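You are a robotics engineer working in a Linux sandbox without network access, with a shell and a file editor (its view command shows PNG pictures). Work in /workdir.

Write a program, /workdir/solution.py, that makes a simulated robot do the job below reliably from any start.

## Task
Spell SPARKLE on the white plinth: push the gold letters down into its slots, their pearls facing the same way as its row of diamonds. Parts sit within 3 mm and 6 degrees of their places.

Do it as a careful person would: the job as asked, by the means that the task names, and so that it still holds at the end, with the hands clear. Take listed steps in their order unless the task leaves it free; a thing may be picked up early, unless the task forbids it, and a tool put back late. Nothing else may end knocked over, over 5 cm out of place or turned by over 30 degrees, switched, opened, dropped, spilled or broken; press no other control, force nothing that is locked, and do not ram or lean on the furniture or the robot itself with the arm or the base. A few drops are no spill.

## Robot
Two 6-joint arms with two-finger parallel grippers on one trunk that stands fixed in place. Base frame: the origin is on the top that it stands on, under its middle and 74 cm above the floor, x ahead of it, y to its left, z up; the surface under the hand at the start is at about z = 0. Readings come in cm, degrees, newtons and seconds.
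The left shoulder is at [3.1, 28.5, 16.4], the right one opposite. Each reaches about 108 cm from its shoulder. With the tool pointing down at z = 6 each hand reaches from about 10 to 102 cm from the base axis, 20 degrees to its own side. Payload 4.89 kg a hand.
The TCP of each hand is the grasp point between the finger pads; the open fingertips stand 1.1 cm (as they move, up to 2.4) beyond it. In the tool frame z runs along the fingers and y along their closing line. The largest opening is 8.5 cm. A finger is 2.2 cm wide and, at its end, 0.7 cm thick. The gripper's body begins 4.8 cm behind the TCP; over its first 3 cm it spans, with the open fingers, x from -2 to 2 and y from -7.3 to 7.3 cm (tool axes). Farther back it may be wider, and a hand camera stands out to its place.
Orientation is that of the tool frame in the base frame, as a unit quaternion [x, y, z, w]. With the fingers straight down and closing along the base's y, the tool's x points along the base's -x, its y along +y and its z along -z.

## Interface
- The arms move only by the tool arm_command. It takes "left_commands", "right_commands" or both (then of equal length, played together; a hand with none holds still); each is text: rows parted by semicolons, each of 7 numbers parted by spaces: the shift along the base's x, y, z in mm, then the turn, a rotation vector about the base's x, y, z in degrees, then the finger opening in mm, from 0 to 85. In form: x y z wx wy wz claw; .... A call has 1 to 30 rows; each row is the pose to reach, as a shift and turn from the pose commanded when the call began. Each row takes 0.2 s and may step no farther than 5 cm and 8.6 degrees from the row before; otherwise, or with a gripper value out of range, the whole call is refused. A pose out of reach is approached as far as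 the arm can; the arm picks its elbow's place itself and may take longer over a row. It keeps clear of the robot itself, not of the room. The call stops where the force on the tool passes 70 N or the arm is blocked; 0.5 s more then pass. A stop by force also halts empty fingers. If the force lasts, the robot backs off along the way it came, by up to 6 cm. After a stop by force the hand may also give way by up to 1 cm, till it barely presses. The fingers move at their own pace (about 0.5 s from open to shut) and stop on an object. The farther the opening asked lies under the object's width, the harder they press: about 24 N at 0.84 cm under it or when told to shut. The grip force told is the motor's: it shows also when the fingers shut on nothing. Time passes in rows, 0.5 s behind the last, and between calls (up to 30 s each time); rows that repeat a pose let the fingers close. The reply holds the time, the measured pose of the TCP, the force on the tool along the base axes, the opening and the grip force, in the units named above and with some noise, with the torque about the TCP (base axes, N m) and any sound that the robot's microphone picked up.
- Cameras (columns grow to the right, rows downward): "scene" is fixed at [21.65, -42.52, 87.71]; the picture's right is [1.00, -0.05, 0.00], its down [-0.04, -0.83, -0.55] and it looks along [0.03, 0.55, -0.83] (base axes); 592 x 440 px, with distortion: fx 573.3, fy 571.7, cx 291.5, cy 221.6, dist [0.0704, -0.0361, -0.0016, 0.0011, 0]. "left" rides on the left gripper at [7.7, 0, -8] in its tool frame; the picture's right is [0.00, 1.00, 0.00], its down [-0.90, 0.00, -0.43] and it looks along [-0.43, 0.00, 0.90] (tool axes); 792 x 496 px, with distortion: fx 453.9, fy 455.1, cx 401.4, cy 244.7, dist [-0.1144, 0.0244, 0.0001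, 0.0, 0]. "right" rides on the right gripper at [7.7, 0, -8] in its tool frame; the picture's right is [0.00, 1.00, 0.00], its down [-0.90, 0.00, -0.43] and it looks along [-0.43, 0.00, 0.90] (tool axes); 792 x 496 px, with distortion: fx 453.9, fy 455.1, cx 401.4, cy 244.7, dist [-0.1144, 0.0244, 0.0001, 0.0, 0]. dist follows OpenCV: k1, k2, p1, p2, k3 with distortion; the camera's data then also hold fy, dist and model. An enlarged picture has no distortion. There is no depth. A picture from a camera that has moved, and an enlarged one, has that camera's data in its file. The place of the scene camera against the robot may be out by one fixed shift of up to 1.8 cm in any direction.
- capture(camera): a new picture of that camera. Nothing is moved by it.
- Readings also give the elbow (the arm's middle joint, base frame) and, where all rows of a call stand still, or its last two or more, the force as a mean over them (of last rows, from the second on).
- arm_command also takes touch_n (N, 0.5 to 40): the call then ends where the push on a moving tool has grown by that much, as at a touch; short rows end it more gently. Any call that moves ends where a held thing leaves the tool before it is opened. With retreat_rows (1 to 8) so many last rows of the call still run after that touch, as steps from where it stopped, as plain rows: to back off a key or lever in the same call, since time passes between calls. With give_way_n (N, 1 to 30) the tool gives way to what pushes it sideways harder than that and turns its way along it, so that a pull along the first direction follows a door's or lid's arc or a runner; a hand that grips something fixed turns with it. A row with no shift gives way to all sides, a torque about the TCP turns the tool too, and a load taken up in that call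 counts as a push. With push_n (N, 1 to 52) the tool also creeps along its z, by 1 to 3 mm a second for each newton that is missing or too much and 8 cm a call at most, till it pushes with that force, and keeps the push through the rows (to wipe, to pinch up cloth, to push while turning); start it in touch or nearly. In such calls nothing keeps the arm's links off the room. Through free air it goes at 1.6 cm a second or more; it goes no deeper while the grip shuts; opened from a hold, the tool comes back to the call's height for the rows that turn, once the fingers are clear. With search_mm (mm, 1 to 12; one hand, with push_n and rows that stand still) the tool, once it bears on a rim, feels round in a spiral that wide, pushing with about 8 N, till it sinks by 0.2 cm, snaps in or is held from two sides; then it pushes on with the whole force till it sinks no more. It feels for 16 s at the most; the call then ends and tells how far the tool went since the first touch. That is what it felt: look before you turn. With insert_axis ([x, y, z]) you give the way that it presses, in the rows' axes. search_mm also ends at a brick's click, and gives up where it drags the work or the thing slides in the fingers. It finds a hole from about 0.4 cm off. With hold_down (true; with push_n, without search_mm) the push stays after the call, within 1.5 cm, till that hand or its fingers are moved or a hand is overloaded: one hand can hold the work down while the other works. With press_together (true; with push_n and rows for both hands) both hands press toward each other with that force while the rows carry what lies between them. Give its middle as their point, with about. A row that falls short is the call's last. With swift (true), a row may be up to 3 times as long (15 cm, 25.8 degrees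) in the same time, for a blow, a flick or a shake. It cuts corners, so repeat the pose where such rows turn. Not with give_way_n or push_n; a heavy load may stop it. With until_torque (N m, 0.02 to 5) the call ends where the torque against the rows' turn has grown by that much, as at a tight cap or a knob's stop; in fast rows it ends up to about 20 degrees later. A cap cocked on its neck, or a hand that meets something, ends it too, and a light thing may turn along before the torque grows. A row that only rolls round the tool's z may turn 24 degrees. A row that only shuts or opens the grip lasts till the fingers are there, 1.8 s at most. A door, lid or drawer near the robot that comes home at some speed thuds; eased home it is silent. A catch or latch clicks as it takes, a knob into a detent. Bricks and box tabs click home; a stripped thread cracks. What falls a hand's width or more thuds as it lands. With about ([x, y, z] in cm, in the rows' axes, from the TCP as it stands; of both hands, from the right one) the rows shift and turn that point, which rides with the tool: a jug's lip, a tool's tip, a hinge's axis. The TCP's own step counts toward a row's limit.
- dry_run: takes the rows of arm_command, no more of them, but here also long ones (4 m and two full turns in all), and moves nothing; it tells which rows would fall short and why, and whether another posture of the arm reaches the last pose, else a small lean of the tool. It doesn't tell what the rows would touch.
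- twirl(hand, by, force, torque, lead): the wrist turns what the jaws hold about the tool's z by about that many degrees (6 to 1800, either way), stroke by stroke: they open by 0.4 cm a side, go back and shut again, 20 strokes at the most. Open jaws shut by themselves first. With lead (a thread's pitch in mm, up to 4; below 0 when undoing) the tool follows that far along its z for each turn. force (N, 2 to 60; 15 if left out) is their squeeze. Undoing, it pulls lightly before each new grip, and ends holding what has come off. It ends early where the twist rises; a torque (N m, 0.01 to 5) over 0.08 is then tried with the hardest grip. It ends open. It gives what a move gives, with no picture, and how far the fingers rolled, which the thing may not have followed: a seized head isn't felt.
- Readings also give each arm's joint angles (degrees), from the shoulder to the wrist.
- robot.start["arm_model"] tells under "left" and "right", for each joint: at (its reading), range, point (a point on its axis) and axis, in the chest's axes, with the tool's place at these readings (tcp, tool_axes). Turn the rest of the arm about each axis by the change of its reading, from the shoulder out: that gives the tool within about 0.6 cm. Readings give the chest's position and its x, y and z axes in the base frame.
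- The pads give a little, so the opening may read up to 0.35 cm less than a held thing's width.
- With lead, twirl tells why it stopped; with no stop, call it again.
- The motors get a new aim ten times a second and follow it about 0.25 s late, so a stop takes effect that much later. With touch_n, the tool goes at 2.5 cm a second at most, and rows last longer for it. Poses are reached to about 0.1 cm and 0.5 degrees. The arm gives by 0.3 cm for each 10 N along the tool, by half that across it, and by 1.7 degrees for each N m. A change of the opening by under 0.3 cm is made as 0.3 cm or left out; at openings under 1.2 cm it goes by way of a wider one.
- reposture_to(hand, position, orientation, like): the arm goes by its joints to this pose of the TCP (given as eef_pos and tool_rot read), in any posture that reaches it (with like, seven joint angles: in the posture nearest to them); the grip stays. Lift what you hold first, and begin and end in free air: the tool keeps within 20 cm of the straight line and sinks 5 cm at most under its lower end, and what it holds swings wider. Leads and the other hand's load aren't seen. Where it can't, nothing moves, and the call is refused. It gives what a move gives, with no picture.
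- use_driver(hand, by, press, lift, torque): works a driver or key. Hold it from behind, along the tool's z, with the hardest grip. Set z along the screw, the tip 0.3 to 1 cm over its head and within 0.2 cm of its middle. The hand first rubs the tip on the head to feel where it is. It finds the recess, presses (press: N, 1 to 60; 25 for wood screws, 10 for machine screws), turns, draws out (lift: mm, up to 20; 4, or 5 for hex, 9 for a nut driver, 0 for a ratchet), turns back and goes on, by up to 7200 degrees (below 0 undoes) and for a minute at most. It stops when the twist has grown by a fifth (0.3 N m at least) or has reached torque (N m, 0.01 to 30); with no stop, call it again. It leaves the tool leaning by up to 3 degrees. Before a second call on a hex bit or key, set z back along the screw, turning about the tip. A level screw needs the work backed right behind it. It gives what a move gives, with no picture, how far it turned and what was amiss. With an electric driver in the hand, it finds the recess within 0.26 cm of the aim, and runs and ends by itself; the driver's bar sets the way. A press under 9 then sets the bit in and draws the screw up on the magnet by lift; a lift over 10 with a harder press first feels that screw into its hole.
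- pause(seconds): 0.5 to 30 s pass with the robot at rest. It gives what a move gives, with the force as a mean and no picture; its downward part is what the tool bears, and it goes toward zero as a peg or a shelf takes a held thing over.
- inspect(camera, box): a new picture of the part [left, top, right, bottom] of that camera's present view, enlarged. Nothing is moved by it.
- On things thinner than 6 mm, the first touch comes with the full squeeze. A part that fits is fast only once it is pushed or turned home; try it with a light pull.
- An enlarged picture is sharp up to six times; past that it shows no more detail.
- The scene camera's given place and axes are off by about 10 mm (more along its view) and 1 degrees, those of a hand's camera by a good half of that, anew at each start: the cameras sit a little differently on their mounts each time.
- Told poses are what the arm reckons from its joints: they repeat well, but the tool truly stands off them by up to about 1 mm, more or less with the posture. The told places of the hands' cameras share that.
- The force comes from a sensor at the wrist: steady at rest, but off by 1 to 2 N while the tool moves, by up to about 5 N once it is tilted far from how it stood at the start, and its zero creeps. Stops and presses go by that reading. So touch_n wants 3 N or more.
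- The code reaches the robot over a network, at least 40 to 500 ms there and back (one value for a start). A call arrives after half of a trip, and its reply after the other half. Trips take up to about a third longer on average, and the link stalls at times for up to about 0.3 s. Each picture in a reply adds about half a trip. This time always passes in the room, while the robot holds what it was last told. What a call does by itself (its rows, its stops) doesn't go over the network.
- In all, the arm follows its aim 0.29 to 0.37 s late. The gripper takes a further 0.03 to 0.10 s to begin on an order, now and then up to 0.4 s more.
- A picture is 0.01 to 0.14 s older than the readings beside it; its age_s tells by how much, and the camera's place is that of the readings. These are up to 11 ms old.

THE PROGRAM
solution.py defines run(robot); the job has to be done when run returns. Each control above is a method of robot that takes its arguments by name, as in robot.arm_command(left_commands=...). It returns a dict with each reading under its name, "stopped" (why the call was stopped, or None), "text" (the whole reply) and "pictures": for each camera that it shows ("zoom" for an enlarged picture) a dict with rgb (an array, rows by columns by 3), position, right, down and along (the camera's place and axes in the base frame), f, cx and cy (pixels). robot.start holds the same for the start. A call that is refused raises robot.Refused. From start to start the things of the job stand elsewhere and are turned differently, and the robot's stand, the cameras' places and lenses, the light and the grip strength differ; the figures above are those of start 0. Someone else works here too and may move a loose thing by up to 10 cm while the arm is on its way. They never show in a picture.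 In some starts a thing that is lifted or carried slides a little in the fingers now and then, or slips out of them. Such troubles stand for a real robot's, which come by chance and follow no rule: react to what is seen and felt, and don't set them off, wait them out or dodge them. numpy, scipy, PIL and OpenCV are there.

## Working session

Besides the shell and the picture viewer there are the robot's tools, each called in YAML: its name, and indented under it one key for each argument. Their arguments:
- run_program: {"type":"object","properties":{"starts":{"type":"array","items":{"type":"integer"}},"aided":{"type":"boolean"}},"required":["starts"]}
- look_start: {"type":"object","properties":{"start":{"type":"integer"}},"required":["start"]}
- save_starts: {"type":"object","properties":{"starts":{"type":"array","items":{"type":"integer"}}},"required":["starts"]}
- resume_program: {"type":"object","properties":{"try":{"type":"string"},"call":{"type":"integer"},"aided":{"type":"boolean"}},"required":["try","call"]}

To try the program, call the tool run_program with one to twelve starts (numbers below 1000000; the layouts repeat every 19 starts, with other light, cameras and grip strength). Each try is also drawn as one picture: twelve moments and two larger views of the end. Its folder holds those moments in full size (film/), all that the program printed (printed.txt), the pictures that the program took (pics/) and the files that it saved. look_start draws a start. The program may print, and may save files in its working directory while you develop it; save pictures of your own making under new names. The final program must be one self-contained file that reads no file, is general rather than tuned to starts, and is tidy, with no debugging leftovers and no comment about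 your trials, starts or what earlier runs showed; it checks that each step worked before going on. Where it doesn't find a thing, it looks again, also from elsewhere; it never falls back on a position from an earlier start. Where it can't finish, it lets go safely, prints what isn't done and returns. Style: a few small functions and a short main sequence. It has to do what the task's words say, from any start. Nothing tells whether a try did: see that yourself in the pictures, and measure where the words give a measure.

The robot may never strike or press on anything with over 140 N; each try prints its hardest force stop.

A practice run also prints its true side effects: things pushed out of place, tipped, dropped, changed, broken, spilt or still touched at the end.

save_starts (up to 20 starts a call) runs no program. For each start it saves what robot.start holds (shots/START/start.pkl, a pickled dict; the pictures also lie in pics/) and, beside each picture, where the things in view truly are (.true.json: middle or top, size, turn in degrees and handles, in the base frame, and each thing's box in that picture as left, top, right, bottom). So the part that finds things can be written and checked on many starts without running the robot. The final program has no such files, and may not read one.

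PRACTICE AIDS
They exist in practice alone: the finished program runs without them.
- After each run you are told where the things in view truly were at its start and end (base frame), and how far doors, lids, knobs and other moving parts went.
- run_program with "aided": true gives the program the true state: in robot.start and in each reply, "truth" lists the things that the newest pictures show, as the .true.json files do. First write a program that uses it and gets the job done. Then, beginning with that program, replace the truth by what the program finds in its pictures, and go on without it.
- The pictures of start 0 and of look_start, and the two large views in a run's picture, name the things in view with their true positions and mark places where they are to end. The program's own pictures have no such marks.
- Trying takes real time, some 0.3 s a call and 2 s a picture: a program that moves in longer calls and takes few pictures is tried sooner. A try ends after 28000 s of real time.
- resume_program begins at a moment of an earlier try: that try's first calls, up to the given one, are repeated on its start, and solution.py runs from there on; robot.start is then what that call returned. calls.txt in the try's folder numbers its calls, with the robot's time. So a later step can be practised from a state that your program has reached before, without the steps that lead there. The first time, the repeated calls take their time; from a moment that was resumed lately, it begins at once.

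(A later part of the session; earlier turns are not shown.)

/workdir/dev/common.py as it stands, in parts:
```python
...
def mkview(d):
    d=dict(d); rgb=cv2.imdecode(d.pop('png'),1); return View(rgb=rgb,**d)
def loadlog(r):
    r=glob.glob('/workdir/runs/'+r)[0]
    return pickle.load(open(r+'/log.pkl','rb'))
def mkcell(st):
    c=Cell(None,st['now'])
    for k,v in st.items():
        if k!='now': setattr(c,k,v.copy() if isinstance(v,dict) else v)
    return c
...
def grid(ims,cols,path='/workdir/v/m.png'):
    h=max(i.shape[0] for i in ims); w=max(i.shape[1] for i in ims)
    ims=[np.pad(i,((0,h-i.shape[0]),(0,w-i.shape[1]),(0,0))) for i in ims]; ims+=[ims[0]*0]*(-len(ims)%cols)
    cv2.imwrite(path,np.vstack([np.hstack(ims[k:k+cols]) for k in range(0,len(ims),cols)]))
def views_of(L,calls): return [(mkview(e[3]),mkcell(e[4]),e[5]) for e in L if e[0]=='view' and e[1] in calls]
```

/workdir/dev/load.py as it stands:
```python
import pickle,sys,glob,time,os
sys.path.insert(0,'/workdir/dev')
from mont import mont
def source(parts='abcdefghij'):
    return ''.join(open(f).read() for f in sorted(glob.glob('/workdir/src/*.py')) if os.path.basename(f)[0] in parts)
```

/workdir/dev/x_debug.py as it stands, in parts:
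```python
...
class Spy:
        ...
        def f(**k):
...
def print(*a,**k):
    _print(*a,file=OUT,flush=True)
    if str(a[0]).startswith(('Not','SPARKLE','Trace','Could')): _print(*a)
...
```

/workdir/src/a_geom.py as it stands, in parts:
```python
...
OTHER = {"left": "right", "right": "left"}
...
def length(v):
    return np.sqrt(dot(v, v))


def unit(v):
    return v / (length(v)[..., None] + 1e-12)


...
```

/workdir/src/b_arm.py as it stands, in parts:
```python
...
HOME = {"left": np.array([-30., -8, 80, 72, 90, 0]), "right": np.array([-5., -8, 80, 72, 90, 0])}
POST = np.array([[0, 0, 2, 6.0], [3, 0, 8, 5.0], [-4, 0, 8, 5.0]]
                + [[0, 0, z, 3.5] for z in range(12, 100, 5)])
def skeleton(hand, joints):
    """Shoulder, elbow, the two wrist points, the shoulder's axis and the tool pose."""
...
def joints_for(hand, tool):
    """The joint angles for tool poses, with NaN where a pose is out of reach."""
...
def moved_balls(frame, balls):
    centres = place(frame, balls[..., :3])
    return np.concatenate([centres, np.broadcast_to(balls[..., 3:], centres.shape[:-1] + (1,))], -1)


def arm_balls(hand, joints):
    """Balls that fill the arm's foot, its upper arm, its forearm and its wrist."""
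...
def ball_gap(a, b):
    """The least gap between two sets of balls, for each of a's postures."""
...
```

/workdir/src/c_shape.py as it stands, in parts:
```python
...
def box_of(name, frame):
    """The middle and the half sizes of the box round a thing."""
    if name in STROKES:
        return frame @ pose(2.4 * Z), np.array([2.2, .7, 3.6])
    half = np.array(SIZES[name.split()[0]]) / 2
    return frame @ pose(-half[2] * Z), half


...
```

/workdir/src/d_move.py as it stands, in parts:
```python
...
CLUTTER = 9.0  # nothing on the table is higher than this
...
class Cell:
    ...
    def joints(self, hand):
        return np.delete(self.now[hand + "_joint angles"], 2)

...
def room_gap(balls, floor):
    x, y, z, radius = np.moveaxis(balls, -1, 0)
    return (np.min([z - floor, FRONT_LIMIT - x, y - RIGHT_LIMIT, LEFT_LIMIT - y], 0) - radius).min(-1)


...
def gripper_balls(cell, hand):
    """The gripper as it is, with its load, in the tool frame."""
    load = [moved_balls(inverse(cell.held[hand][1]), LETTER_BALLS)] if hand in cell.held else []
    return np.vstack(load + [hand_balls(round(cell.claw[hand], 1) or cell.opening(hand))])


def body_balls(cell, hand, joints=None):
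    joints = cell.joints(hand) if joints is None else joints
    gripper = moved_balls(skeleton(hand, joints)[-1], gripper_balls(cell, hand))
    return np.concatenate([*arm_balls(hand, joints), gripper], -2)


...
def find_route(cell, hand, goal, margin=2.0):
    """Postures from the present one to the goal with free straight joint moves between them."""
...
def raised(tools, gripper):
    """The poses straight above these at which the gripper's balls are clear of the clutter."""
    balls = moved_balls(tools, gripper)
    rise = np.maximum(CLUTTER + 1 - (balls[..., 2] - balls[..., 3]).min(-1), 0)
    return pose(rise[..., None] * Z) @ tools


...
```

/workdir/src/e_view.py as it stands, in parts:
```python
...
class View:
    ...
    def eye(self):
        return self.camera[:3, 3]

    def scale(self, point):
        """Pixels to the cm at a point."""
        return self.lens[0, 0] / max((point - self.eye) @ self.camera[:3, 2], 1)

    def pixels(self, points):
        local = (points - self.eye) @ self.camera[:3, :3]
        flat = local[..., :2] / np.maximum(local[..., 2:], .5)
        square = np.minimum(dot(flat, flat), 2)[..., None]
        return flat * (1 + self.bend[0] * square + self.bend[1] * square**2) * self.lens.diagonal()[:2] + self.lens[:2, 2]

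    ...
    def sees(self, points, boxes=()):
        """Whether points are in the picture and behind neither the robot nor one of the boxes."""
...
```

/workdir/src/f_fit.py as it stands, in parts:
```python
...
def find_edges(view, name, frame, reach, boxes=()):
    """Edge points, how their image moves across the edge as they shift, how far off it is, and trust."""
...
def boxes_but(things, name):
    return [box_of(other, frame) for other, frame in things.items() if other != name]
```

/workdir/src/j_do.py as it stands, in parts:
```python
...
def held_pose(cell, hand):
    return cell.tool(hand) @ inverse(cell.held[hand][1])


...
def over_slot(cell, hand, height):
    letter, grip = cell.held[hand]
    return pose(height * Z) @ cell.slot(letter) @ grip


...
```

View /workdir/v/m.png

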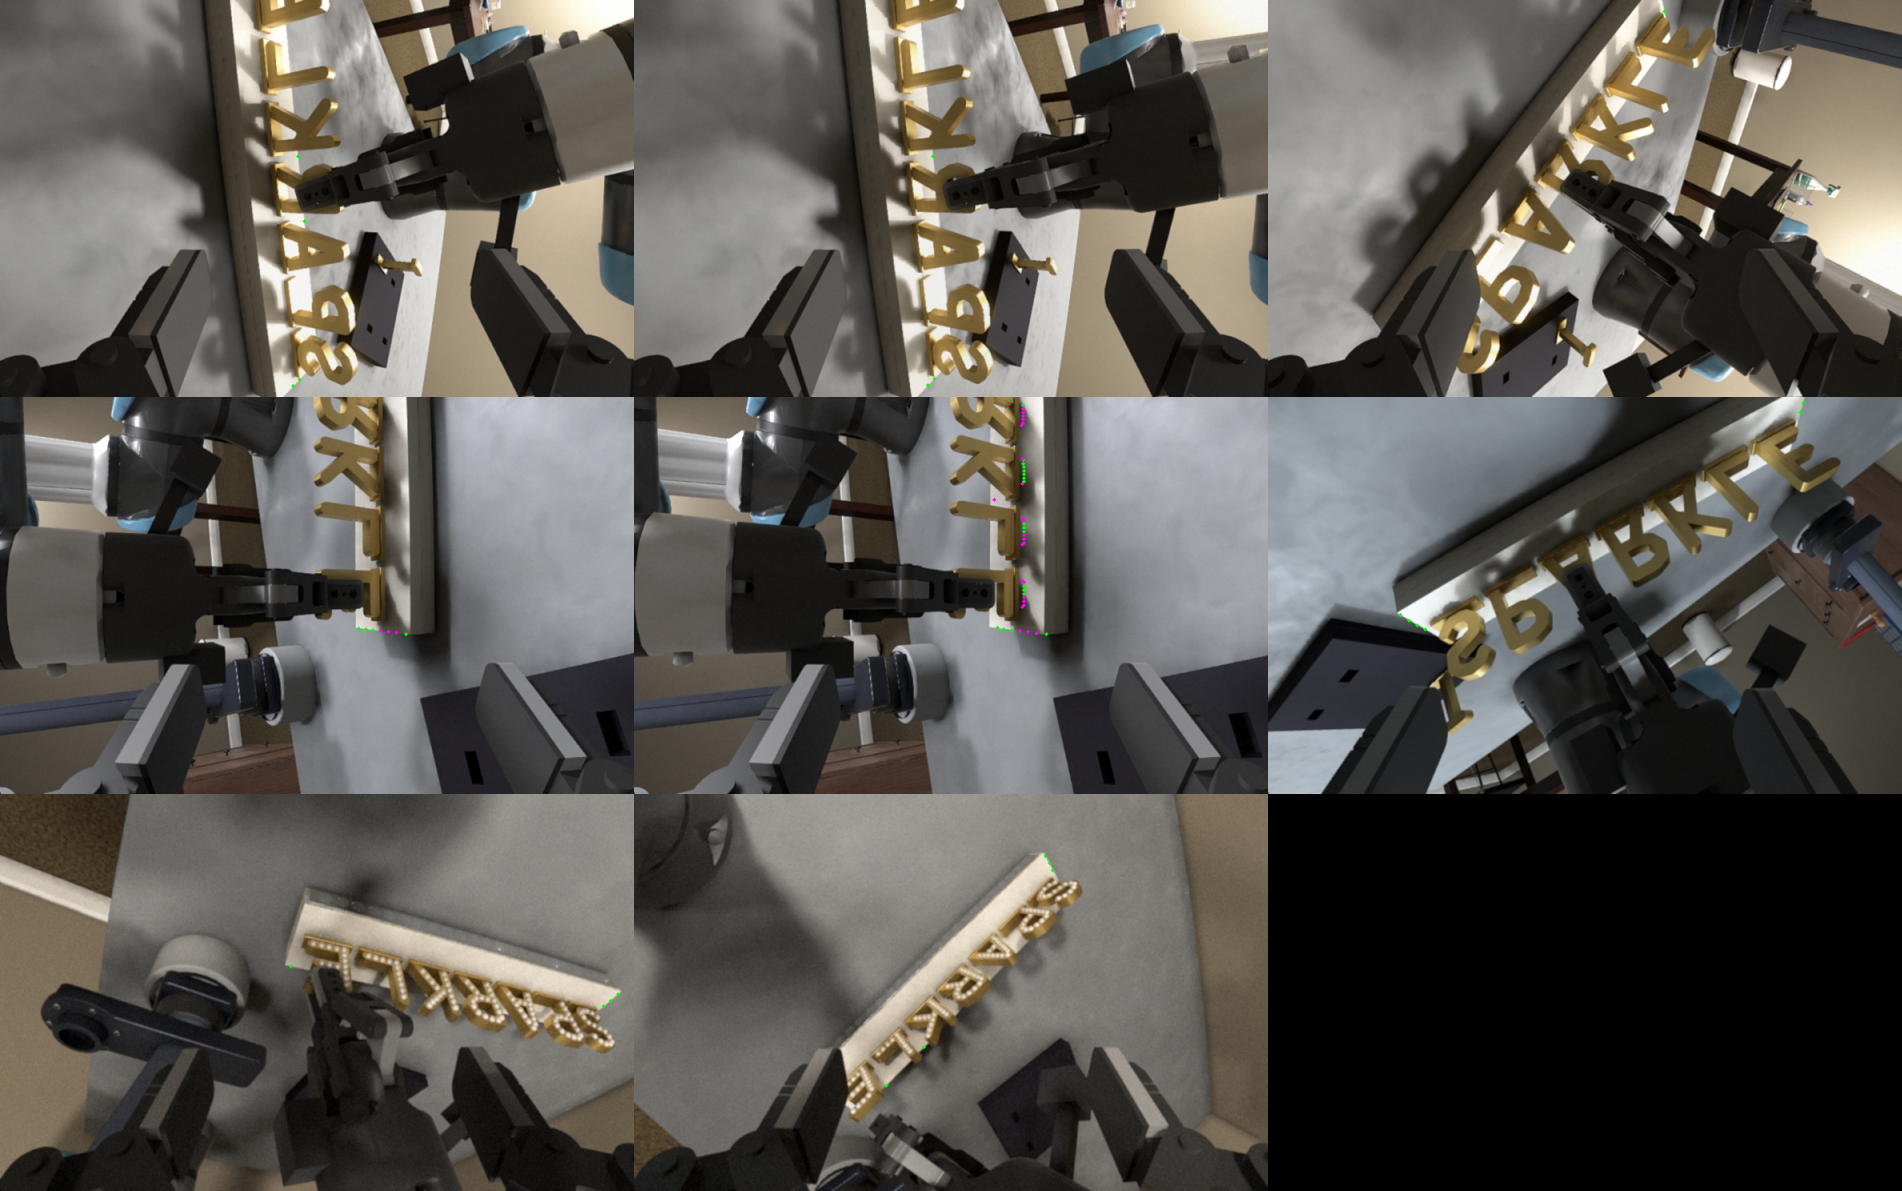

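```bash
cd /workdir/dev && cat >> common.py <<'EOF'
def crop_pic(view,name,frame,boxes=(),r=6,out=380):
    c=view.pixels(box_of(name,frame)[0][:3,3]); s=min(out/(2*r*view.scale(box_of(name,frame)[0][:3,3])),5)
    M=np.array([[s,0,out/2-s*c[0]],[0,s,out/2-s*c[1]]]); im=cv2.warpAffine(view.rgb[:,:,::-1],M,(out,out),flags=cv2.INTER_CUBIC)
    p,g,m,t=find_edges(view,name,frame,.1,boxes)
    for (u,v),tt,mm,gg in zip(view.pixels(p)@M[:,:2].T+M[:,2],t,m,g): cv2.circle(im,(int(u),int(v)),1,(0,255,0) if tt>.5 and abs(mm)<.7+.05*length(gg) else (255,0,255) if tt<=.5 else (0,0,255),-1)
    return im
EOF
grep -n -B16 -m1 "not seen" ../runs/010_start1/printed.txt | cut -c1-170;  grep -B18 -m1 "K is not seen" ../runs/010_start1/printed.txt | cut -c1-170 | head -5; grep -E "held L|STOP|Setb" ../runs/010_start1/printed.txt | grep -A8 -m1 "held L" | cut -c1-170; grep -E "held L|Setb" ../runs/010_start0/printed.txt | head -12| cut -c1-170
```

```text
188- 176  389.8   = plan_handover (P([-0.08, -0.1, 4.93] r[-0.0, -165.0, -0.0]) 1.20 P([44.31, 32.46, 17.44] r[-45.2, -101.2, -139.7])) cpu 1.1
189- 181  405.2   > measure_hold right [2]
190- 181  405.2      fit R share 0.46 moved 1.33 1.0
191- 181  405.2      fit R share 0.29 moved 1.27 6.8
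192- 181  405.2      fit R share 0.32 moved 2.51 9.6
193- 181  405.2      fit R share 0.36 moved 1.84 6.6
194- 181  405.2      fit R share 0.41 moved 2.59 7.0
195- 181  405.2      fit R share 0.23 moved 1.56 8.1
196- 181  405.2      fit R share 0.24 moved 0.74 10.7
197- 181  405.2      fit R share 0.29 moved 1.07 5.2
198- 181  405.2      fit R share 0.31 moved 3.01 5.0
199- 181  405.2      fit R share 0.30 moved 0.87 2.7
200- 181  405.2      fit R share 0.24 moved 3.76 7.5
201- 181  405.2      fit R share 0.42 moved 4.17 5.9
202- 181  405.2      fit R share 0.27 moved 0.71 21.1
203- 181  405.2      fit R share 0.22 moved 1.65 21.8
204:Setback: R is not seen in the right hand
 292  648.3      held K at [36.22, 61.88, 5.8] yaw -161.0 tilt 141 | true [35.8, 60.6, 10.9] -165.0 90 grip P([1.38, 2.39, -4.43] r[35.4, 25.6, -83.9]) open 4.4
 293  650.5  > hand_over left
 293  650.5   = plan_handover (P([0.7, -0.1, 3.61] r[0.0, 180.0, 0.0]) 1.20 P([49.17, 16.38, 18.43] r[64.7, 15.4, 2.0])) cpu 1.2
 298  664.5   > measure_hold left [2]
 298  664.5      fit K share 0.33 moved 1.05 6.5
 415  941.2      held L at [36.39, 19.82, 13.72] yaw 32.7 tilt 1 | true [36.3, 19.8, 13.7] 32.0 0 grip P([-1.43, -0.05, 4.38] r[-2.1, -179.1, 0.2]) open 1.2
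 419  946.0      held L at [36.43, 19.8, 7.44] yaw 31.7 tilt 1 | true [36.4, 19.8, 7.4] 31.0 1 grip P([-1.38, -0.08, 4.37] r[-1.7, -178.2, -0.2]) open 1.2
 421  950.7    STOP stopped in row 14 (left hand): the force on the tool changed by as much as was asked; the commanded pose now lies on the row's line, as far along as t
 423  950.7      held L at [36.58, 19.85, 4.75] yaw 31.4 tilt 6 | true [36.4, 19.8, 5.2] 31.0 2 grip P([-1.8, -0.02, 4.74] r[1.4, 175.7, 0.3]) open 1.2
 426  953.0      held L at [36.37, 19.83, 7.91] yaw 31.4 tilt 0 | true [36.3, 19.8, 7.9] 31.0 2 grip P([-1.39, -0.07, 4.36] r[-1.3, -178.2, -0.2]) open 1.2
 428  958.2    STOP stopped in row 15 (left hand): the force on the tool changed by as much as was asked; the commanded pose now lies on the row's line, as far along as t
 430  958.2      held L at [36.4, 19.79, 4.56] yaw 31.4 tilt 1 | true [36.4, 19.8, 5.3] 31.0 2 grip P([-1.34, -0.06, 5.14] r[-0.4, -177.8, 0.7]) open 1.2
 433  960.8      held L at [36.2, 19.65, 8.1] yaw 28.8 tilt 6 | true [36.4, 19.8, 8.1] 31.0 2 grip P([-0.88, -0.08, 4.55] r[3.4, -172.0, 0.8]) open 1.2
 435  965.8    STOP stopped in row 13 (left hand): the force on the tool changed by as much as was asked; the commanded pose now lies on the row's line, as far along as t
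Setback: K is not where it was
 230  560.0      held L at [13.43, 12.74, 13.69] yaw -170.8 tilt 1 | true [13.5, 12.7, 13.7] -169.0 1 grip P([-1.37, -0.1, 4.42] r[4.2, -179.7, -0.2]) open 1.2
 234  567.0      held L at [13.23, 12.7, 7.36] yaw -168.6 tilt 1 | true [13.4, 12.6, 7.4] -167.0 0 grip P([-1.42, -0.1, 4.44] r[3.6, -179.3, -1.8]) open 1.2
 238  572.2      held L at [13.33, 12.73, 6.23] yaw -167.6 tilt 0 | true [13.4, 12.7, 6.2] -167.0 1 grip P([-1.35, -0.1, 4.38] r[1.8, -179.2, -1.2]) open 1.2
 241  575.1      held L at [13.45, 12.59, 7.39] yaw -167.6 tilt 1 | true [13.5, 12.6, 7.4] -167.0 1 grip P([-1.35, -0.11, 4.41] r[1.9, -179.4, -0.8]) open 1.2
 245  581.7      held L at [13.3, 12.85, 4.92] yaw -169.8 tilt 6 | true [13.3, 12.7, 5.2] -168.0 1 grip P([-1.05, -0.05, 4.81] r[3.8, -173.3, -2.9]) open 1.2
 248  585.4      held L at [13.3, 12.68, 7.69] yaw -169.2 tilt 0 | true [13.3, 12.6, 7.7] -168.0 1 grip P([-1.35, -0.11, 4.42] r[2.8, -179.7, -0.2]) open 1.2
 252  592.6      held L at [13.33, 12.8, 4.94] yaw -169.7 tilt 7 | true [13.3, 12.7, 5.2] -167.0 1 grip P([-1.01, -0.1, 4.81] r[4.3, -173.3, -1.5]) open 1.2
 255  596.1      held L at [13.22, 12.76, 7.66] yaw -169.1 tilt 1 | true [13.3, 12.7, 7.6] -167.0 1 grip P([-1.33, -0.1, 4.41] r[3.4, -179.6, 0.1]) open 1.2
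 259  601.7      held L at [13.22, 12.46, 6.4] yaw -167.3 tilt 1 | true [13.3, 12.4, 6.4] -167.0 0 grip P([-1.35, -0.08, 4.41] r[1.3, -179.4, -1.5]) open 1.2
Setback: L does not go into its slot
 266  610.2      held L at [13.22, 12.62, 13.74] yaw -169.1 tilt 1 | true [13.3, 12.6, 13.8] -168.0 1 grip P([-1.39, -0.12, 4.46] r[-2.1, 179.9, 0.2]) open 1.2
```

```bash
cd /workdir/dev && sed -n 165,187p ../runs/010_start1/printed.txt | cut -c1-170; cat > t_p.py <<'EOF'
exec(open('/workdir/dev/common.py').read())
ims=[]
for r,calls in (('010_start1',(422,423,176,292)),('010_start0',(244,245,233,234,155)),('010_start3',(329,))):
  L=loadlog(r)
  for v,c,tr in views_of(L,calls):
    if c.held:
        h=list(c.held)[0]; l=c.held[h][0]; f=held_pose(c,h)
    else:
        l='K' if r=='010_start0' else 'R'; f=c.things.pop(l)
    ims.append(crop_pic(v,l,f,boxes_but(c.things,None)))
grid(ims,5)
EOF
python3 t_p.py
```

```text
 164  366.2      held A at [23.55, 12.0, 5.14] yaw 31.0 tilt 0 | true [23.4, 12.0, 5.2] 30.0 1 grip P([-1.19, -0.02, 5.15] r[1.4, 163.3, -1.0]) open 1.2
 166  370.2  > fetch
 166  370.2     plan R (1.51 right P([0.0, 1.71, 0.94] r[69.3, 69.3, -69.3]) 4.40) cpu 1.9
 166  370.2   > pick R right P([0.0, 1.71, 0.94] r[69.3, 69.3, -69.3]) 4.40
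 169  378.0      fit R share 0.82 moved 0.05 0.1
 172  384.6      closed 4.4 want 4.40
 175  387.9    > measure_hold right [1]
 175  387.9       fit R share 0.61 moved 0.12 2.1
 175  387.9       fit R share 0.44 moved 0.14 6.6
 175  387.9       fit R share 0.53 moved 0.25 5.8
 175  387.9       fit R share 0.44 moved 0.56 11.7
 175  387.9       fit R share 0.47 moved 0.60 9.9
 175  387.9       fit R share 0.43 moved 1.00 7.9
 175  387.9       fit R share 0.28 moved 1.58 13.3
 175  387.9       fit R share 0.53 moved 0.97 8.0
 175  387.9       fit R share 0.53 moved 1.15 16.2
 175  387.9       fit R share 0.49 moved 0.75 5.9
 175  387.9       fit R share 0.42 moved 1.03 6.9
 175  387.9       fit R share 0.46 moved 0.47 7.6
 175  387.9       fit R share 0.41 moved 0.69 9.6
 175  387.9       fit R share 0.74 moved 2.00 9.1
 175  387.9      held R at [32.51, -3.14, 10.25] yaw -170.4 tilt 141 | true [32.8, -1.0, 10.9] -174.0 90 grip P([-0.31, 2.05, 0.86] r[34.6, 25.2, -83.4]) open 4.4
 176  389.8  > hand_over right
```

View /workdir/v/m.png

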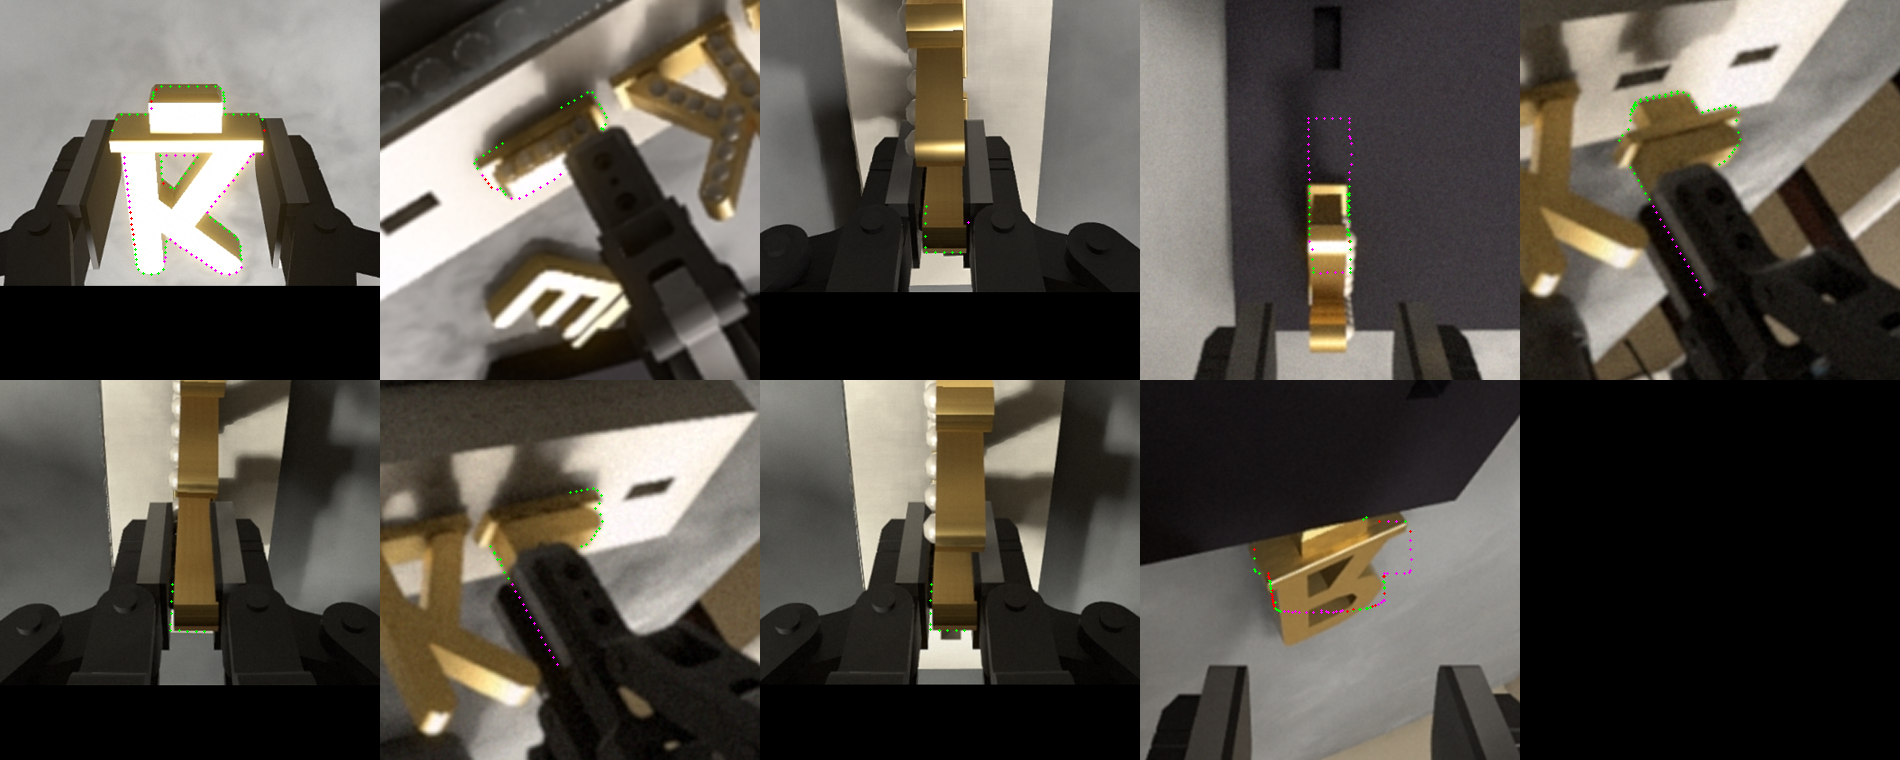

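```bash
cd /workdir; grep -n -E "^ ?(1[5-9][0-9]|20[0-9]) " runs/010_start7/printed.txt | grep -vE "stand|plinth|recogn|examine" | cut -c1-190; grep -A24 -m1 "SHORT" runs/010_start7/printed.txt | grep -E "left"; echo; grep -A12 -E "^ 166 " runs/010_start2/printed.txt | cut -c1-200 | head -8; grep -E "R at|stand . at" runs/010_start3/printed.txt | head -12 | cut -c1-150
```

```text
144: 152  395.7      STOP stopped in row 3 (left hand): the held thing left the tool; the commanded pose is now the measured one [[-0.9, -0.1, 1.7], [-0.7, -0.3, -1.0]]
146: 155  401.1  > survey
157: 183  462.6     A at [19.65, 50.21, 0.73] yaw -132.1 tilt 90 | true [19.7, 50.3, 0.7] -132.0 90
158: 183  462.6     K at [48.28, 44.88, 0.62] yaw -52.9 tilt 92 | true [48.3, 44.9, 0.6] -53.0 92
159: 183  462.6     E at [36.49, 43.68, 4.47] yaw -90.1 tilt 1 | true [36.5, 43.7, 4.4] -90.0 0
160: 183  462.6     T at [27.54, 42.03, 4.5] yaw -90.4 tilt 1 | true [27.5, 42.1, 4.4] -90.0 0
161: 183  462.6     L at [22.93, -5.77, 3.63] yaw -103.3 tilt 1 | true [22.9, -5.8, 3.6] -103.0 0
162: 183  462.6     S at [33.58, 32.19, 5.2] yaw -110.3 tilt 0 | true [33.6, 32.1, 5.2] -110.0 0
163: 183  462.6     P at [31.85, 27.5, 5.2] yaw -110.3 tilt 0 | true [31.9, 27.4, 5.2] -111.0 0
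166: 183  462.6     R at [18.91, -12.72, 1.15] yaw -73.3 tilt 90 | true [18.9, -12.8, 0.7] -73.0 90
167: 183  462.6  > fetch
168: 183  462.6     plan A (4.96 left P([-0.02, 1.41, 2.33] r[84.2, 20.7, 33.7]) 7.21) cpu 0.2
169: 183  462.6     plan R (1.68 left P([0.0, 1.91, 0.34] r[69.3, -69.3, 69.3]) 4.40) cpu 0.7
170: 183  462.6   > pick R left P([0.0, 1.91, 0.34] r[69.3, -69.3, 69.3]) 4.40
171: 188  482.4      fit R share 0.71 moved 0.15 0.7
172: 191  490.1     SHORT P([21.01, -12.75, 2.99] r[26.4, -173.5, -24.1]) t: 490.1
195: 193  494.6  SHORT P([21.74, -14.69, 10.47] r[26.4, -173.7, -24.0]) t: 494.6
215: 194  495.9  > survey
left_eef_pos: [21.15, -12.9, 3.72]
left_tool_rot: [-0.149, 0.979, 0.134, -0.023]
left_contact_force: [0.2, -1.1, 18.8]
left_mean force: [-0.18, -0.78, 13.11]
left_torque: [0.06, -0.15, -0.07]
left_opening: 0.0
left_grasp_force: 16.9
left_joint angles: [62.1, 29.8, 0.0, 97.3, 111.6, 92.5, 79.7]
left_elbow: [15.31, 22.99, 53.3]
left joints allow a turn about the tool's z of: [250.0, -90.0]
Setback: the left hand did not get a proper grip on R
left_eef_pos: [21.57, -14.51, 9.76]

 166  454.7      fit S share 0.97 moved 0.06 0.2
Setback: the left hand did not get a proper grip on S
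 172  467.5  > survey
 192  503.4   > relocate_plinth
 194  509.7       fit plinth share 0.98 moved 0.08 0.6
 194  509.7   > find_stands [10]
 194  509.7      fit stand 1 share 0.65 moved 0.05 0.2
 194  509.7      fit stand 2 share 0.70 moved 0.13 0.1
  89  243.3     stand 1 at [27.09, -17.52, 1.0] yaw 90.0 tilt 0 | true [28.0, 43.0, 1.0] -93.0 0
  89  243.3     stand 2 at [28.09, 43.05, 1.0] yaw 87.0 tilt 0
  89  243.3     R at [33.7, -30.05, 0.66] yaw 20.9 tilt 98 | true [33.6, -30.1, 0.7] 22.0 90
 176  445.4     R at [33.7, -30.05, 0.66] yaw 20.9 tilt 98 | true [33.6, -30.1, 0.7] 22.0 90
 176  445.4     stand 1 at [28.06, 43.06, 1.0] yaw 86.9 tilt 0 | true [28.0, 43.0, 1.0] -93.0 0
 176  445.4     stand 2 at [27.06, -17.42, 1.0] yaw 90.0 tilt 0
 359  818.1     stand 1 at [27.54, -17.5, 1.0] yaw 90.4 tilt 0 | true [28.0, 43.0, 1.0] -93.0 0
 359  818.1     stand 2 at [28.13, 43.05, 1.0] yaw 86.9 tilt 0
 359  818.1     R at [33.62, -30.08, 0.69] yaw 21.8 tilt 90 | true [33.6, -30.1, 0.7] 22.0 90
 369  841.8      held R at [33.58, -30.25, 10.98] yaw 22.4 tilt 90 | true [33.6, -30.2, 10.9] 22.0 90 grip P([0.07, 1.6, 0.22] r[68.6, -69.2, 69.5]) o
 373  852.8     held R at [40.07, 2.57, 19.69] yaw 114.3 tilt 49 | true [40.1, 2.5, 19.7] 114.0 49 grip P([-0.03, 1.66, 0.27] r[68.4, -68.7, 69.5]) op
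 386  887.3      held R at [26.96, 11.74, 13.76] yaw -141.5 tilt 1 | true [27.0, 11.8, 13.8] -140.0 0 grip P([-0.09, -0.14, 5.02] r[2.3, -165.5, -0.0]
```

```bash
cd /workdir; for s in 0 1 2 3 7 12; do echo $s; grep -E "examine" runs/010_start$s/printed.txt | cut -c1-90 | awk '/> examine/{p=$0} /= examine False/{print p}' | head -8; done; grep -B8 -m1 SHORT runs/010_start12/printed.txt | cut -c1-200;  grep -A22 -m1 SHORT runs/010_start12/printed.txt | grep -E "reach|joint an"
```

```text
0
1
2
  45  107.4   > examine [-1.28, 70.81, 6.59] ()
  57  150.0   > examine [-1.3, 77.59, 6.63] [5]
  57  150.0   > examine [-0.98, 61.64, 6.58] [5]
  76  201.2   > examine [-1.44, 53.77, 6.41] [14]
 139  366.8   > examine [-1.91, 67.61, 6.71] ()
 155  421.4   > examine [-1.98, 60.41, 6.68] [7]
 194  509.7   > examine [-1.3, 71.62, 6.6] ()
 206  552.9   > examine [-1.19, 61.6, 6.53] [6]
3
  73  182.4   > examine [33.23, -28.9, 4.35] [15]
 156  381.5   > examine [33.4, -28.4, 4.45] ()
7
  70  176.2   > examine [20.08, -13.22, 4.42] [13]
 484 1147.4   > examine [-0.73, 54.91, 6.22] ()
 491 1172.7   > examine [-2.25, 12.04, 6.89] [3]
 676 1612.1   > examine [-1.05, -7.99, 6.26] ()
12
  78  190.5   > examine [-1.49, 77.2, 6.56] ()
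  87  221.3   > examine [-0.96, 59.1, 6.5] [4]
  96  243.2   > examine [-1.11, 69.95, 6.42] [8]
 108  272.9   > examine [-1.86, 35.23, 6.42] [14]
 142  394.2   > examine [-2.26, -8.27, 6.82] [27]
 146  422.7   > examine [-1.06, 81.88, 6.73] [28]
 146  422.7   > examine [-2.28, 28.09, 6.86] [28]
 196  576.7   > examine [-1.35, 66.79, 6.65] ()
  42  101.2    = diamond_evidence 1.52 cpu 0.0
  45  109.5       fit plinth share 0.97 moved 0.15 0.0
  45  109.5    = diamond_evidence 3.28 cpu 0.0
  47  112.2       fit plinth share 0.97 moved 0.16 0.0
  47  112.2    = diamond_evidence 1.33 cpu 0.0
  49  115.0       fit plinth share 0.97 moved 0.19 0.0
  49  115.0    = diamond_evidence 3.22 cpu 0.0
  49  115.0   > examine [-1.1, -9.99, 6.43] ()
  55  143.4    SHORT P([-12.95, -8.93, 15.43] r[127.3, 59.0, 77.7]) t: 143.4
left_joint angles: [116.9, 2.0, 0.0, 105.4, 57.7, 102.6, 7.2]
left hand out of reach, approached as far as the arm can: row 3 (row 3: the arm would meet the robot's body; short by 1.7 cm and 2.0 degrees)
right_joint angles: [-5.1, -8.2, 0.0, 80.2, 72.2, 89.9, -0.1]
```

```bash
cd /workdir/dev; grep -E " R at" ../runs/010_start7/printed.txt | cut -c1-150 | head -4; grep -B1 -E "recognise \(R" ../runs/010_start7/printed.txt | head -12 | cut -c1-150;  grep -A8 -E "^  73 .*examine" ../runs/010_start3/printed.txt | cut -c1-150; grep -E " S at" ../runs/010_start2/printed.txt | cut -c1-150 | head -8; sed -n 164,173p ../runs/010_start2/calls.txt; cat > t_p.py <<'EOF'
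exec(open('/workdir/dev/common.py').read())
ims=[]
for r,spot,lo,hi,call in (('010_start3',(33.6,-30,.7),45,90,176),('010_start7',(19.2,-13.6,.7),45,90,145),('010_start7',(18.9,-12.8,.7),176,184,183)):
  L=loadlog(r); c=mkcell([e for e in L if e[0]=='state' and e[1]>=call and e[2]=='fetch'][0][3]); f=c.things.pop('R')
  print(r,f.round(2))
  V=[mkview(e[3]) for e in L if e[0]=='view' and lo<=e[1]<=hi and 'examine' in e[2]]
  around=np.array(spot)+3.5*np.vstack([np.eye(3),-X,-Y])
  V=[v for v in V if length(v.eye-spot)<43 and v.sees(around).sum()>3][:5]
  print([(round(length(v.eye-spot)),unit(v.eye-spot).round(2).tolist()) for v in V])
  ims+=[crop_pic(v,'R',f,boxes_but(c.things,None)) for v in V]+[np.zeros((9,9,3),np.uint8)]*(5-len(V))
grid(ims,5)
EOF
python3 t_p.py
```

```text
  86  235.1     R at [19.18, -13.49, 1.15] yaw -87.0 tilt 89 | true [19.2, -13.6, 0.7] -86.0 90
 183  462.6     R at [18.91, -12.72, 1.15] yaw -73.3 tilt 90 | true [18.9, -12.8, 0.7] -73.0 90
 223  560.0     R at [18.29, -11.91, 0.78] yaw -57.5 tilt 90 | true [18.3, -12.0, 0.7] -58.0 90
 234  589.8      held R at [18.27, -12.01, 10.88] yaw -57.9 tilt 89 | true [18.3, -12.0, 10.8] -58.0 90 grip P([0.01, 1.85, 0.37] r[70.5, -69.4, 69.2]
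  43   96.6   > examine [19.54, -13.22, 2.12] ()
  49  113.8    = recognise (R P([21.57, -13.35, 1.11] r[81.4, -57.4, -79.3]) True) cpu 2.4
--
  70  176.2   > examine [20.08, -13.22, 4.42] [13]
  70  176.2    = recognise (R P([20.78, -12.29, 1.89] r[32.2, -112.3, 17.0]) False) cpu 1.8
  72  186.7    = recognise (A P([21.19, -12.36, 1.89] r[31.1, -96.9, 10.6]) False) cpu 2.8
  75  197.3    = recognise (R P([21.3, -12.67, 1.77] r[31.3, -105.4, -2.1]) False) cpu 2.8
  77  202.5    = recognise (R P([21.57, -13.36, 0.68] r[71.4, -66.7, -66.5]) False) cpu 2.7
--
  82  223.2    = recognise (L P([16.98, -13.03, 2.82] r[118.9, 47.8, 81.8]) False) cpu 3.0
  84  228.6    = recognise (R P([21.58, -13.37, 0.67] r[71.6, -66.4, -67.0]) False) cpu 3.1
--
  73  182.4   = examine True cpu 5.3
  73  182.4   > examine [33.23, -28.9, 4.35] [15]
  73  182.4    = recognise (R P([32.73, -27.85, 0.74] r[88.9, 17.5, 17.1]) False) cpu 2.8
  75  191.2    = recognise (A P([33.64, -27.9, 0.98] r[63.1, -80.7, 78.4]) False) cpu 3.4
  77  196.4    = recognise (A P([32.36, -28.1, 1.53] r[92.8, -23.1, 44.7]) False) cpu 3.1
  79  204.9    = recognise (A P([32.89, -28.0, 1.87] r[83.4, -72.3, 70.0]) False) cpu 3.4
  81  214.5    = recognise (A P([32.7, -28.16, 2.43] r[102.1, -33.1, 39.1]) False) cpu 2.8
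  83  222.3    = recognise (R P([32.71, -27.83, 0.81] r[89.6, 14.8, 20.3]) False) cpu 2.5
  85  227.0    = recognise (A P([32.46, -28.04, 1.28] r[38.8, 97.9, -79.0]) False) cpu 3.1
  87  234.1   = examine False cpu 22.0
  88  243.7     S at [33.8, -25.97, 0.69] yaw -8.0 tilt 90 | true [33.9, -25.8, 0.7] -8.0 90
 100  276.5      held S at [33.79, -26.04, 10.9] yaw -7.1 tilt 90 | true [33.8, -25.9, 10.9] -7.0 90 grip P([0.07, 1.67, 0.21] r[69.1, 68.1, -69.2]) o
 105  288.6     held S at [38.16, -10.21, 21.36] yaw 13.3 tilt 46 | true [38.0, -10.1, 21.2] 14.0 47 grip P([0.0, 1.75, 0.15] r[68.6, 69.2, -68.4]) op
 161  434.9     S at [53.91, 2.82, 0.7] yaw 176.2 tilt 90 | true [54.0, 2.9, 0.7] 177.0 90
 212  568.2     S at [61.42, 1.49, 0.67] yaw -159.3 tilt 90 | true [61.5, 1.5, 0.7] -159.0 90
 224  605.9      held S at [61.47, 1.95, 10.9] yaw -158.9 tilt 90 | true [61.5, 1.6, 11.0] -159.0 90 grip P([0.06, 2.11, 0.49] r[84.6, 82.7, -58.5]) o
 228  618.9     held S at [46.08, -9.12, 21.53] yaw 27.5 tilt 32 | true [46.0, -9.1, 21.4] 29.0 32 grip P([-0.05, 2.15, 0.58] r[83.4, 84.6, -56.9]) op
 268  722.3     S at [53.49, 0.04, 0.73] yaw 178.4 tilt 90 | true [53.6, 0.1, 0.7] 179.0 90
164 452.6 s arm_command
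165 454.7 s arm_command
166 454.9 s capture
167 456.3 s arm_command
168 459.9 s arm_command
169 461.8 s arm_command
170 463.5 s arm_command
171 466.0 s arm_command
172 467.5 s arm_command
173 471.0 s arm_command
010_start3 [[  0.84  -0.34   0.42  32.69]
 [  0.32  -0.31  -0.9  -27.9 ]
 [  0.44   0.89  -0.15   1.01]
 [  0.     0.     0.     1.  ]]
[(26, [-0.34, 0.57, 0.75]), (26, [0.48, 0.46, 0.75]), (39, [0.17, 0.87, 0.47]), (28, [-0.37, -0.17, 0.91]), (27, [0.5, -0.35, 0.79])]
010_start7 [[ 5.000e-02  3.000e-02 -1.000e+00  2.157e+01]
 [-9.600e-01 -2.800e-01 -6.000e-02 -1.335e+01]
 [-2.800e-01  9.600e-01  2.000e-02  1.110e+00]
 [ 0.000e+00  0.000e+00  0.000e+00  1.000e+00]]
[(26, [0.08, 0.02, 1.0]), (26, [-0.33, 0.58, 0.75]), (26, [0.5, 0.45, 0.74]), (33, [0.59, 0.47, 0.66]), (41, [0.84, -0.02, 0.54])]
010_start7 [[ 2.800e-01  9.000e-02 -9.600e-01  2.121e+01]
 [-9.200e-01 -2.600e-01 -2.900e-01 -1.203e+01]
 [-2.800e-01  9.600e-01  1.000e-02  1.140e+00]
 [ 0.000e+00  0.000e+00  0.000e+00  1.000e+00]]
[(25, [0.06, -0.0, 1.0]), (25, [-0.35, 0.58, 0.74]), (25, [0.49, 0.46, 0.74])]
```

View /workdir/v/m.png

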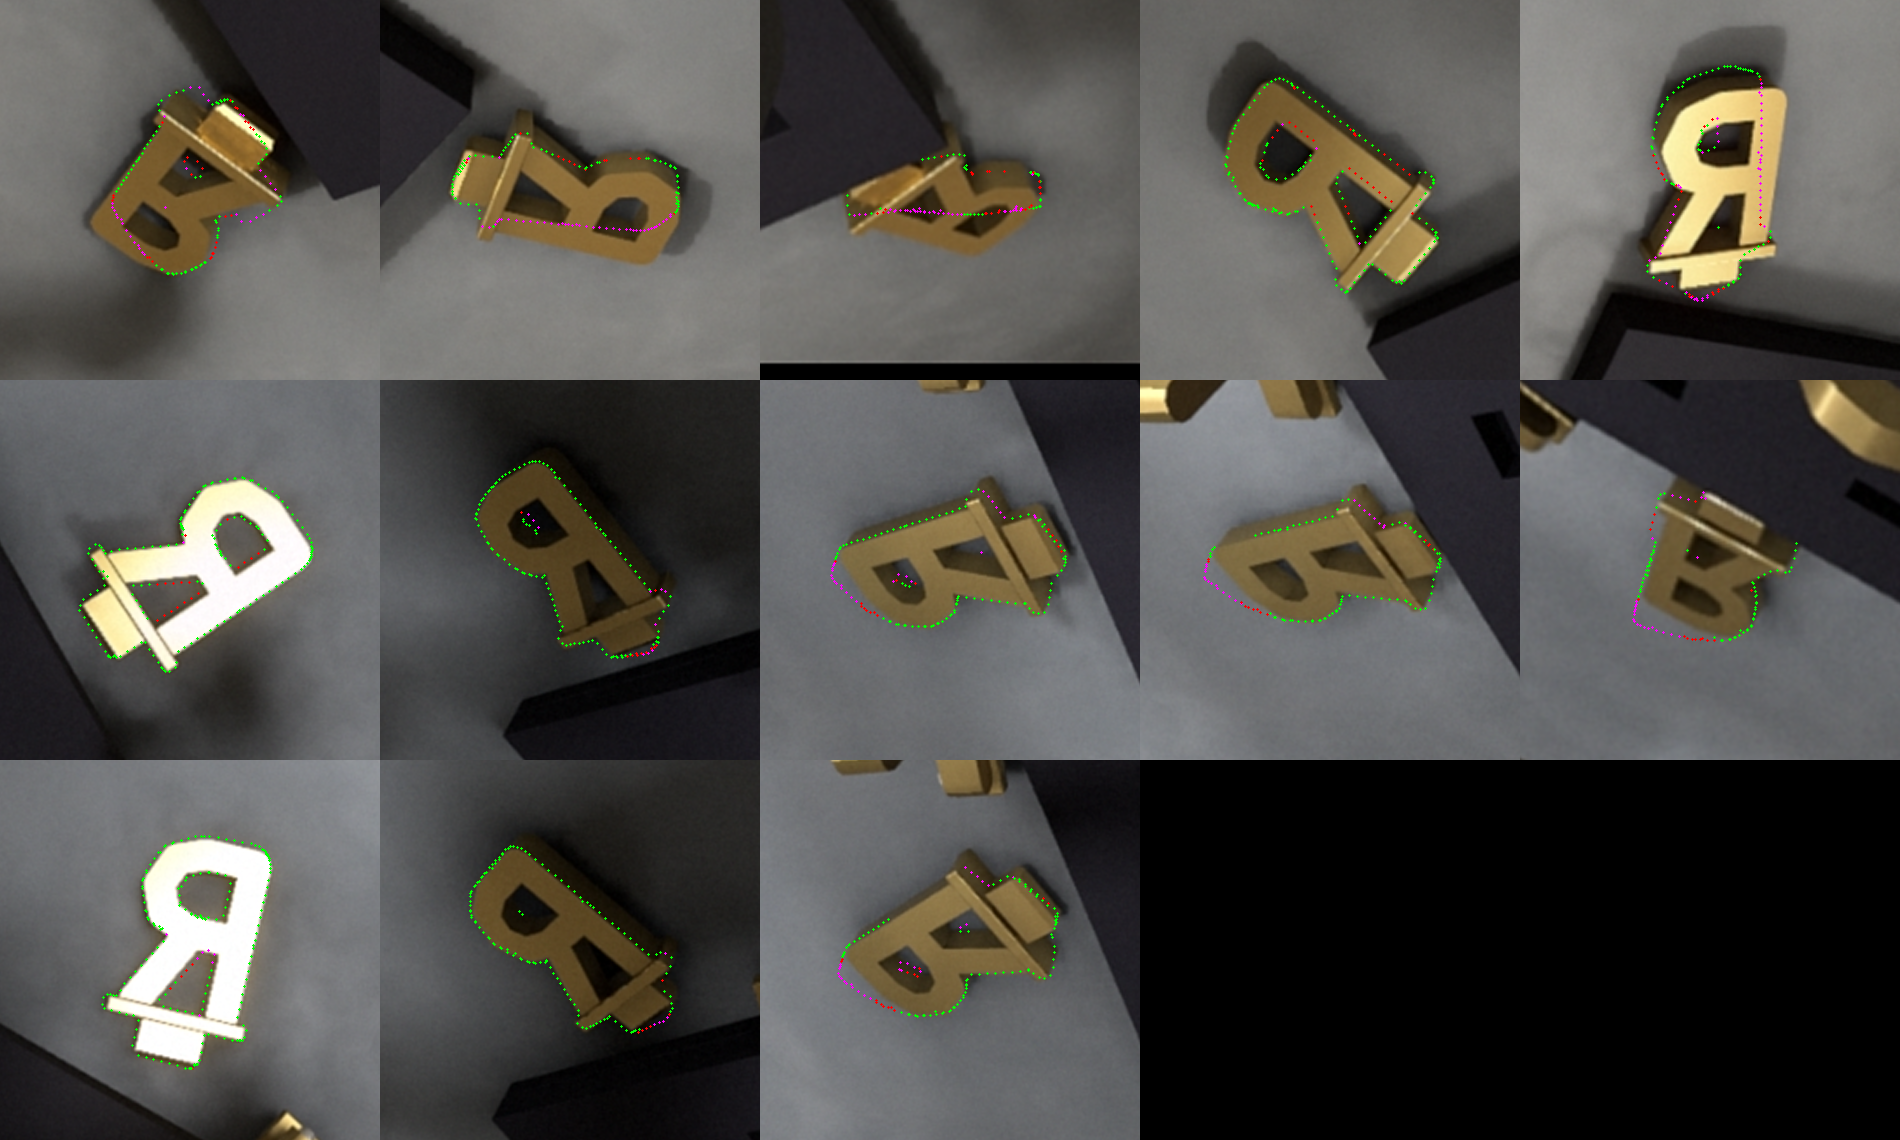

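```bash
cd /workdir/dev; cat >> common.py <<'EOF'
def gaps_of(hand,joints,gripper,floor=CLUTTER,others=None):
    foot,upper,fore,end=arm_balls(hand,joints); g=moved_balls(skeleton(hand,joints)[-1],gripper); front,links=np.concatenate([end,g],-2),np.concatenate([upper,fore,end],-2)
    o=arm_balls(OTHER[hand],HOME[hand])[0]; al=np.concatenate([links,g],-2)
    d=dict(room=room_gap(g,floor),links=room_gap(links,8)-.5,post=ball_gap(al,POST)-1,ofoot=ball_gap(al,o[:4])-1,own=ball_gap(front,np.concatenate([foot,upper],-2))-2,fore=ball_gap(g[...,-5:,:],fore[...,3:,:])-1)
    if others is not None: d['others']=ball_gap(al,others)-1
    return {k:np.round(v,1).tolist() for k,v in d.items()}
def states(L,name): return [(e[1],mkcell(e[3]),e[4]) for e in L if e[0]=='state' and e[2]==name]
EOF
cat > t_p.py <<'EOF'
exec(open('/workdir/dev/common.py').read())
for r in ('010_start2','010_start12'):
  L=loadlog(r)
  for n,c,a in states(L,'insert')[1::6]:
    h=a[0]; goal=raised(over_slot(c,h,0),gripper_balls(c,h)); j=joints_for(h,goal); print(r,n,a,c.joints(h),j.round(),c.joints(OTHER[h]))
    for q in (c.joints(h),j): print('  ',gaps_of(h,q,gripper_balls(c,h),others=body_balls(c,OTHER[h])))
    print('  ',[np.round(ball_gap(body_balls(c,h,j),p),1) for p in arm_balls(OTHER[h],c.joints(OTHER[h]))])
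    t=time.time(); print(find_route(c,h,j),time.time()-t)
EOF
python3 t_p.py
```

```text
010_start2 111 ['right'] [  2.5  -3.  114.8  84.4  51.  166.9] [ 68.  32.  76. 108.  90. -89.] [-30.   -8.3  80.3  72.3  90.   -0.2]
   {'room': 8.9, 'links': 7.4, 'post': 16.7, 'ofoot': 50.5, 'own': 22.2, 'fore': 12.2, 'others': 35.6}
   {'room': 1.0, 'links': 6.6, 'post': 4.8, 'ofoot': 7.6, 'own': 25.7, 'fore': 8.8, 'others': -5.1}
   [np.float64(-2.2), np.float64(-4.1), np.float64(9.2), np.float64(28.8)]
None 0.0022156238555908203
010_start2 234 ['right'] [  9.8   7.7  98.8  87.8  63.1 160.2] [ 68.  32.  75. 107.  90. -89.] [-30.   -7.9  79.8  71.8  90.1  -0.2]
   {'room': 8.9, 'links': 7.4, 'post': 17.1, 'ofoot': 54.8, 'own': 25.2, 'fore': 11.3, 'others': 38.9}
   {'room': 1.0, 'links': 6.6, 'post': 4.6, 'ofoot': 7.5, 'own': 25.7, 'fore': 8.9, 'others': -5.1}
   [np.float64(-2.2), np.float64(-4.1), np.float64(9.1), np.float64(28.8)]
None 0.0019481182098388672
010_start2 291 ['right'] [  19.     0.2  122.8  130.3   49.3 -158.8] [ 73.  35.  72. 105. 105. -83.] [-29.9  -8.   80.   71.8  90.1   0.1]
   {'room': 6.6, 'links': 7.4, 'post': 17.2, 'ofoot': 40.5, 'own': 19.4, 'fore': 12.3, 'others': 25.7}
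   {'room': 1.0, 'links': 6.5, 'post': 3.9, 'ofoot': 4.9, 'own': 25.7, 'fore': 7.1, 'others': -6.4}
   [np.float64(-2.2), np.float64(-5.4), np.float64(7.6), np.float64(31.9)]
None 0.0020101070404052734
010_start12 169 ['right'] [ 11.3  13.6  97.   82.   60.9 112.3] [ 71.  27.  83. 110.  90. -74.] [-30.   -7.9  79.9  71.9  89.9  -0.6]
   {'room': 6.3, 'links': 5.2, 'post': 17.7, 'ofoot': 51.3, 'own': 25.4, 'fore': 11.5, 'others': 36.5}
   {'room': 1.0, 'links': 6.8, 'post': 8.2, 'ofoot': 6.9, 'own': 25.7, 'fore': 8.8, 'others': -7.5}
   [np.float64(-4.1), np.float64(-6.5), np.float64(6.3), np.float64(33.2)]
None 0.002192974090576172
010_start12 255 ['right'] [49.2 49.4 46.1 93.7 91.1 48.7] [ 70.  27.  84. 111.  90. -75.] [-30.3  -8.3  80.2  72.1  89.5  -0.1]
   {'room': 1.0, 'links': 5.6, 'post': 7.0, 'ofoot': 28.4, 'own': 25.6, 'fore': 8.7, 'others': 12.3}
   {'room': 1.0, 'links': 6.8, 'post': 8.3, 'ofoot': 7.5, 'own': 25.7, 'fore': 8.8, 'others': -6.9}
   [np.float64(-3.9), np.float64(-5.9), np.float64(7.3), np.float64(33.3)]
None 0.002081155776977539
010_start12 330 ['right'] [ 12.1   9.5  99.4  77.5  58.8 134. ] [ 71.  27.  83. 110.  90. -74.] [ 42.2  -7.7 134.3 172.8  89.9   3.5]
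   {'room': 8.8, 'links': 7.3, 'post': 17.0, 'ofoot': 48.8, 'own': 25.2, 'fore': 11.7, 'others': 5.2}
   {'room': 1.0, 'links': 6.8, 'post': 8.4, 'ofoot': 7.3, 'own': 25.7, 'fore': 8.8, 'others': -7.3}
   [np.float64(7.8), np.float64(8.0), np.float64(-2.3), np.float64(-6.3)]
None 0.001544952392578125
```

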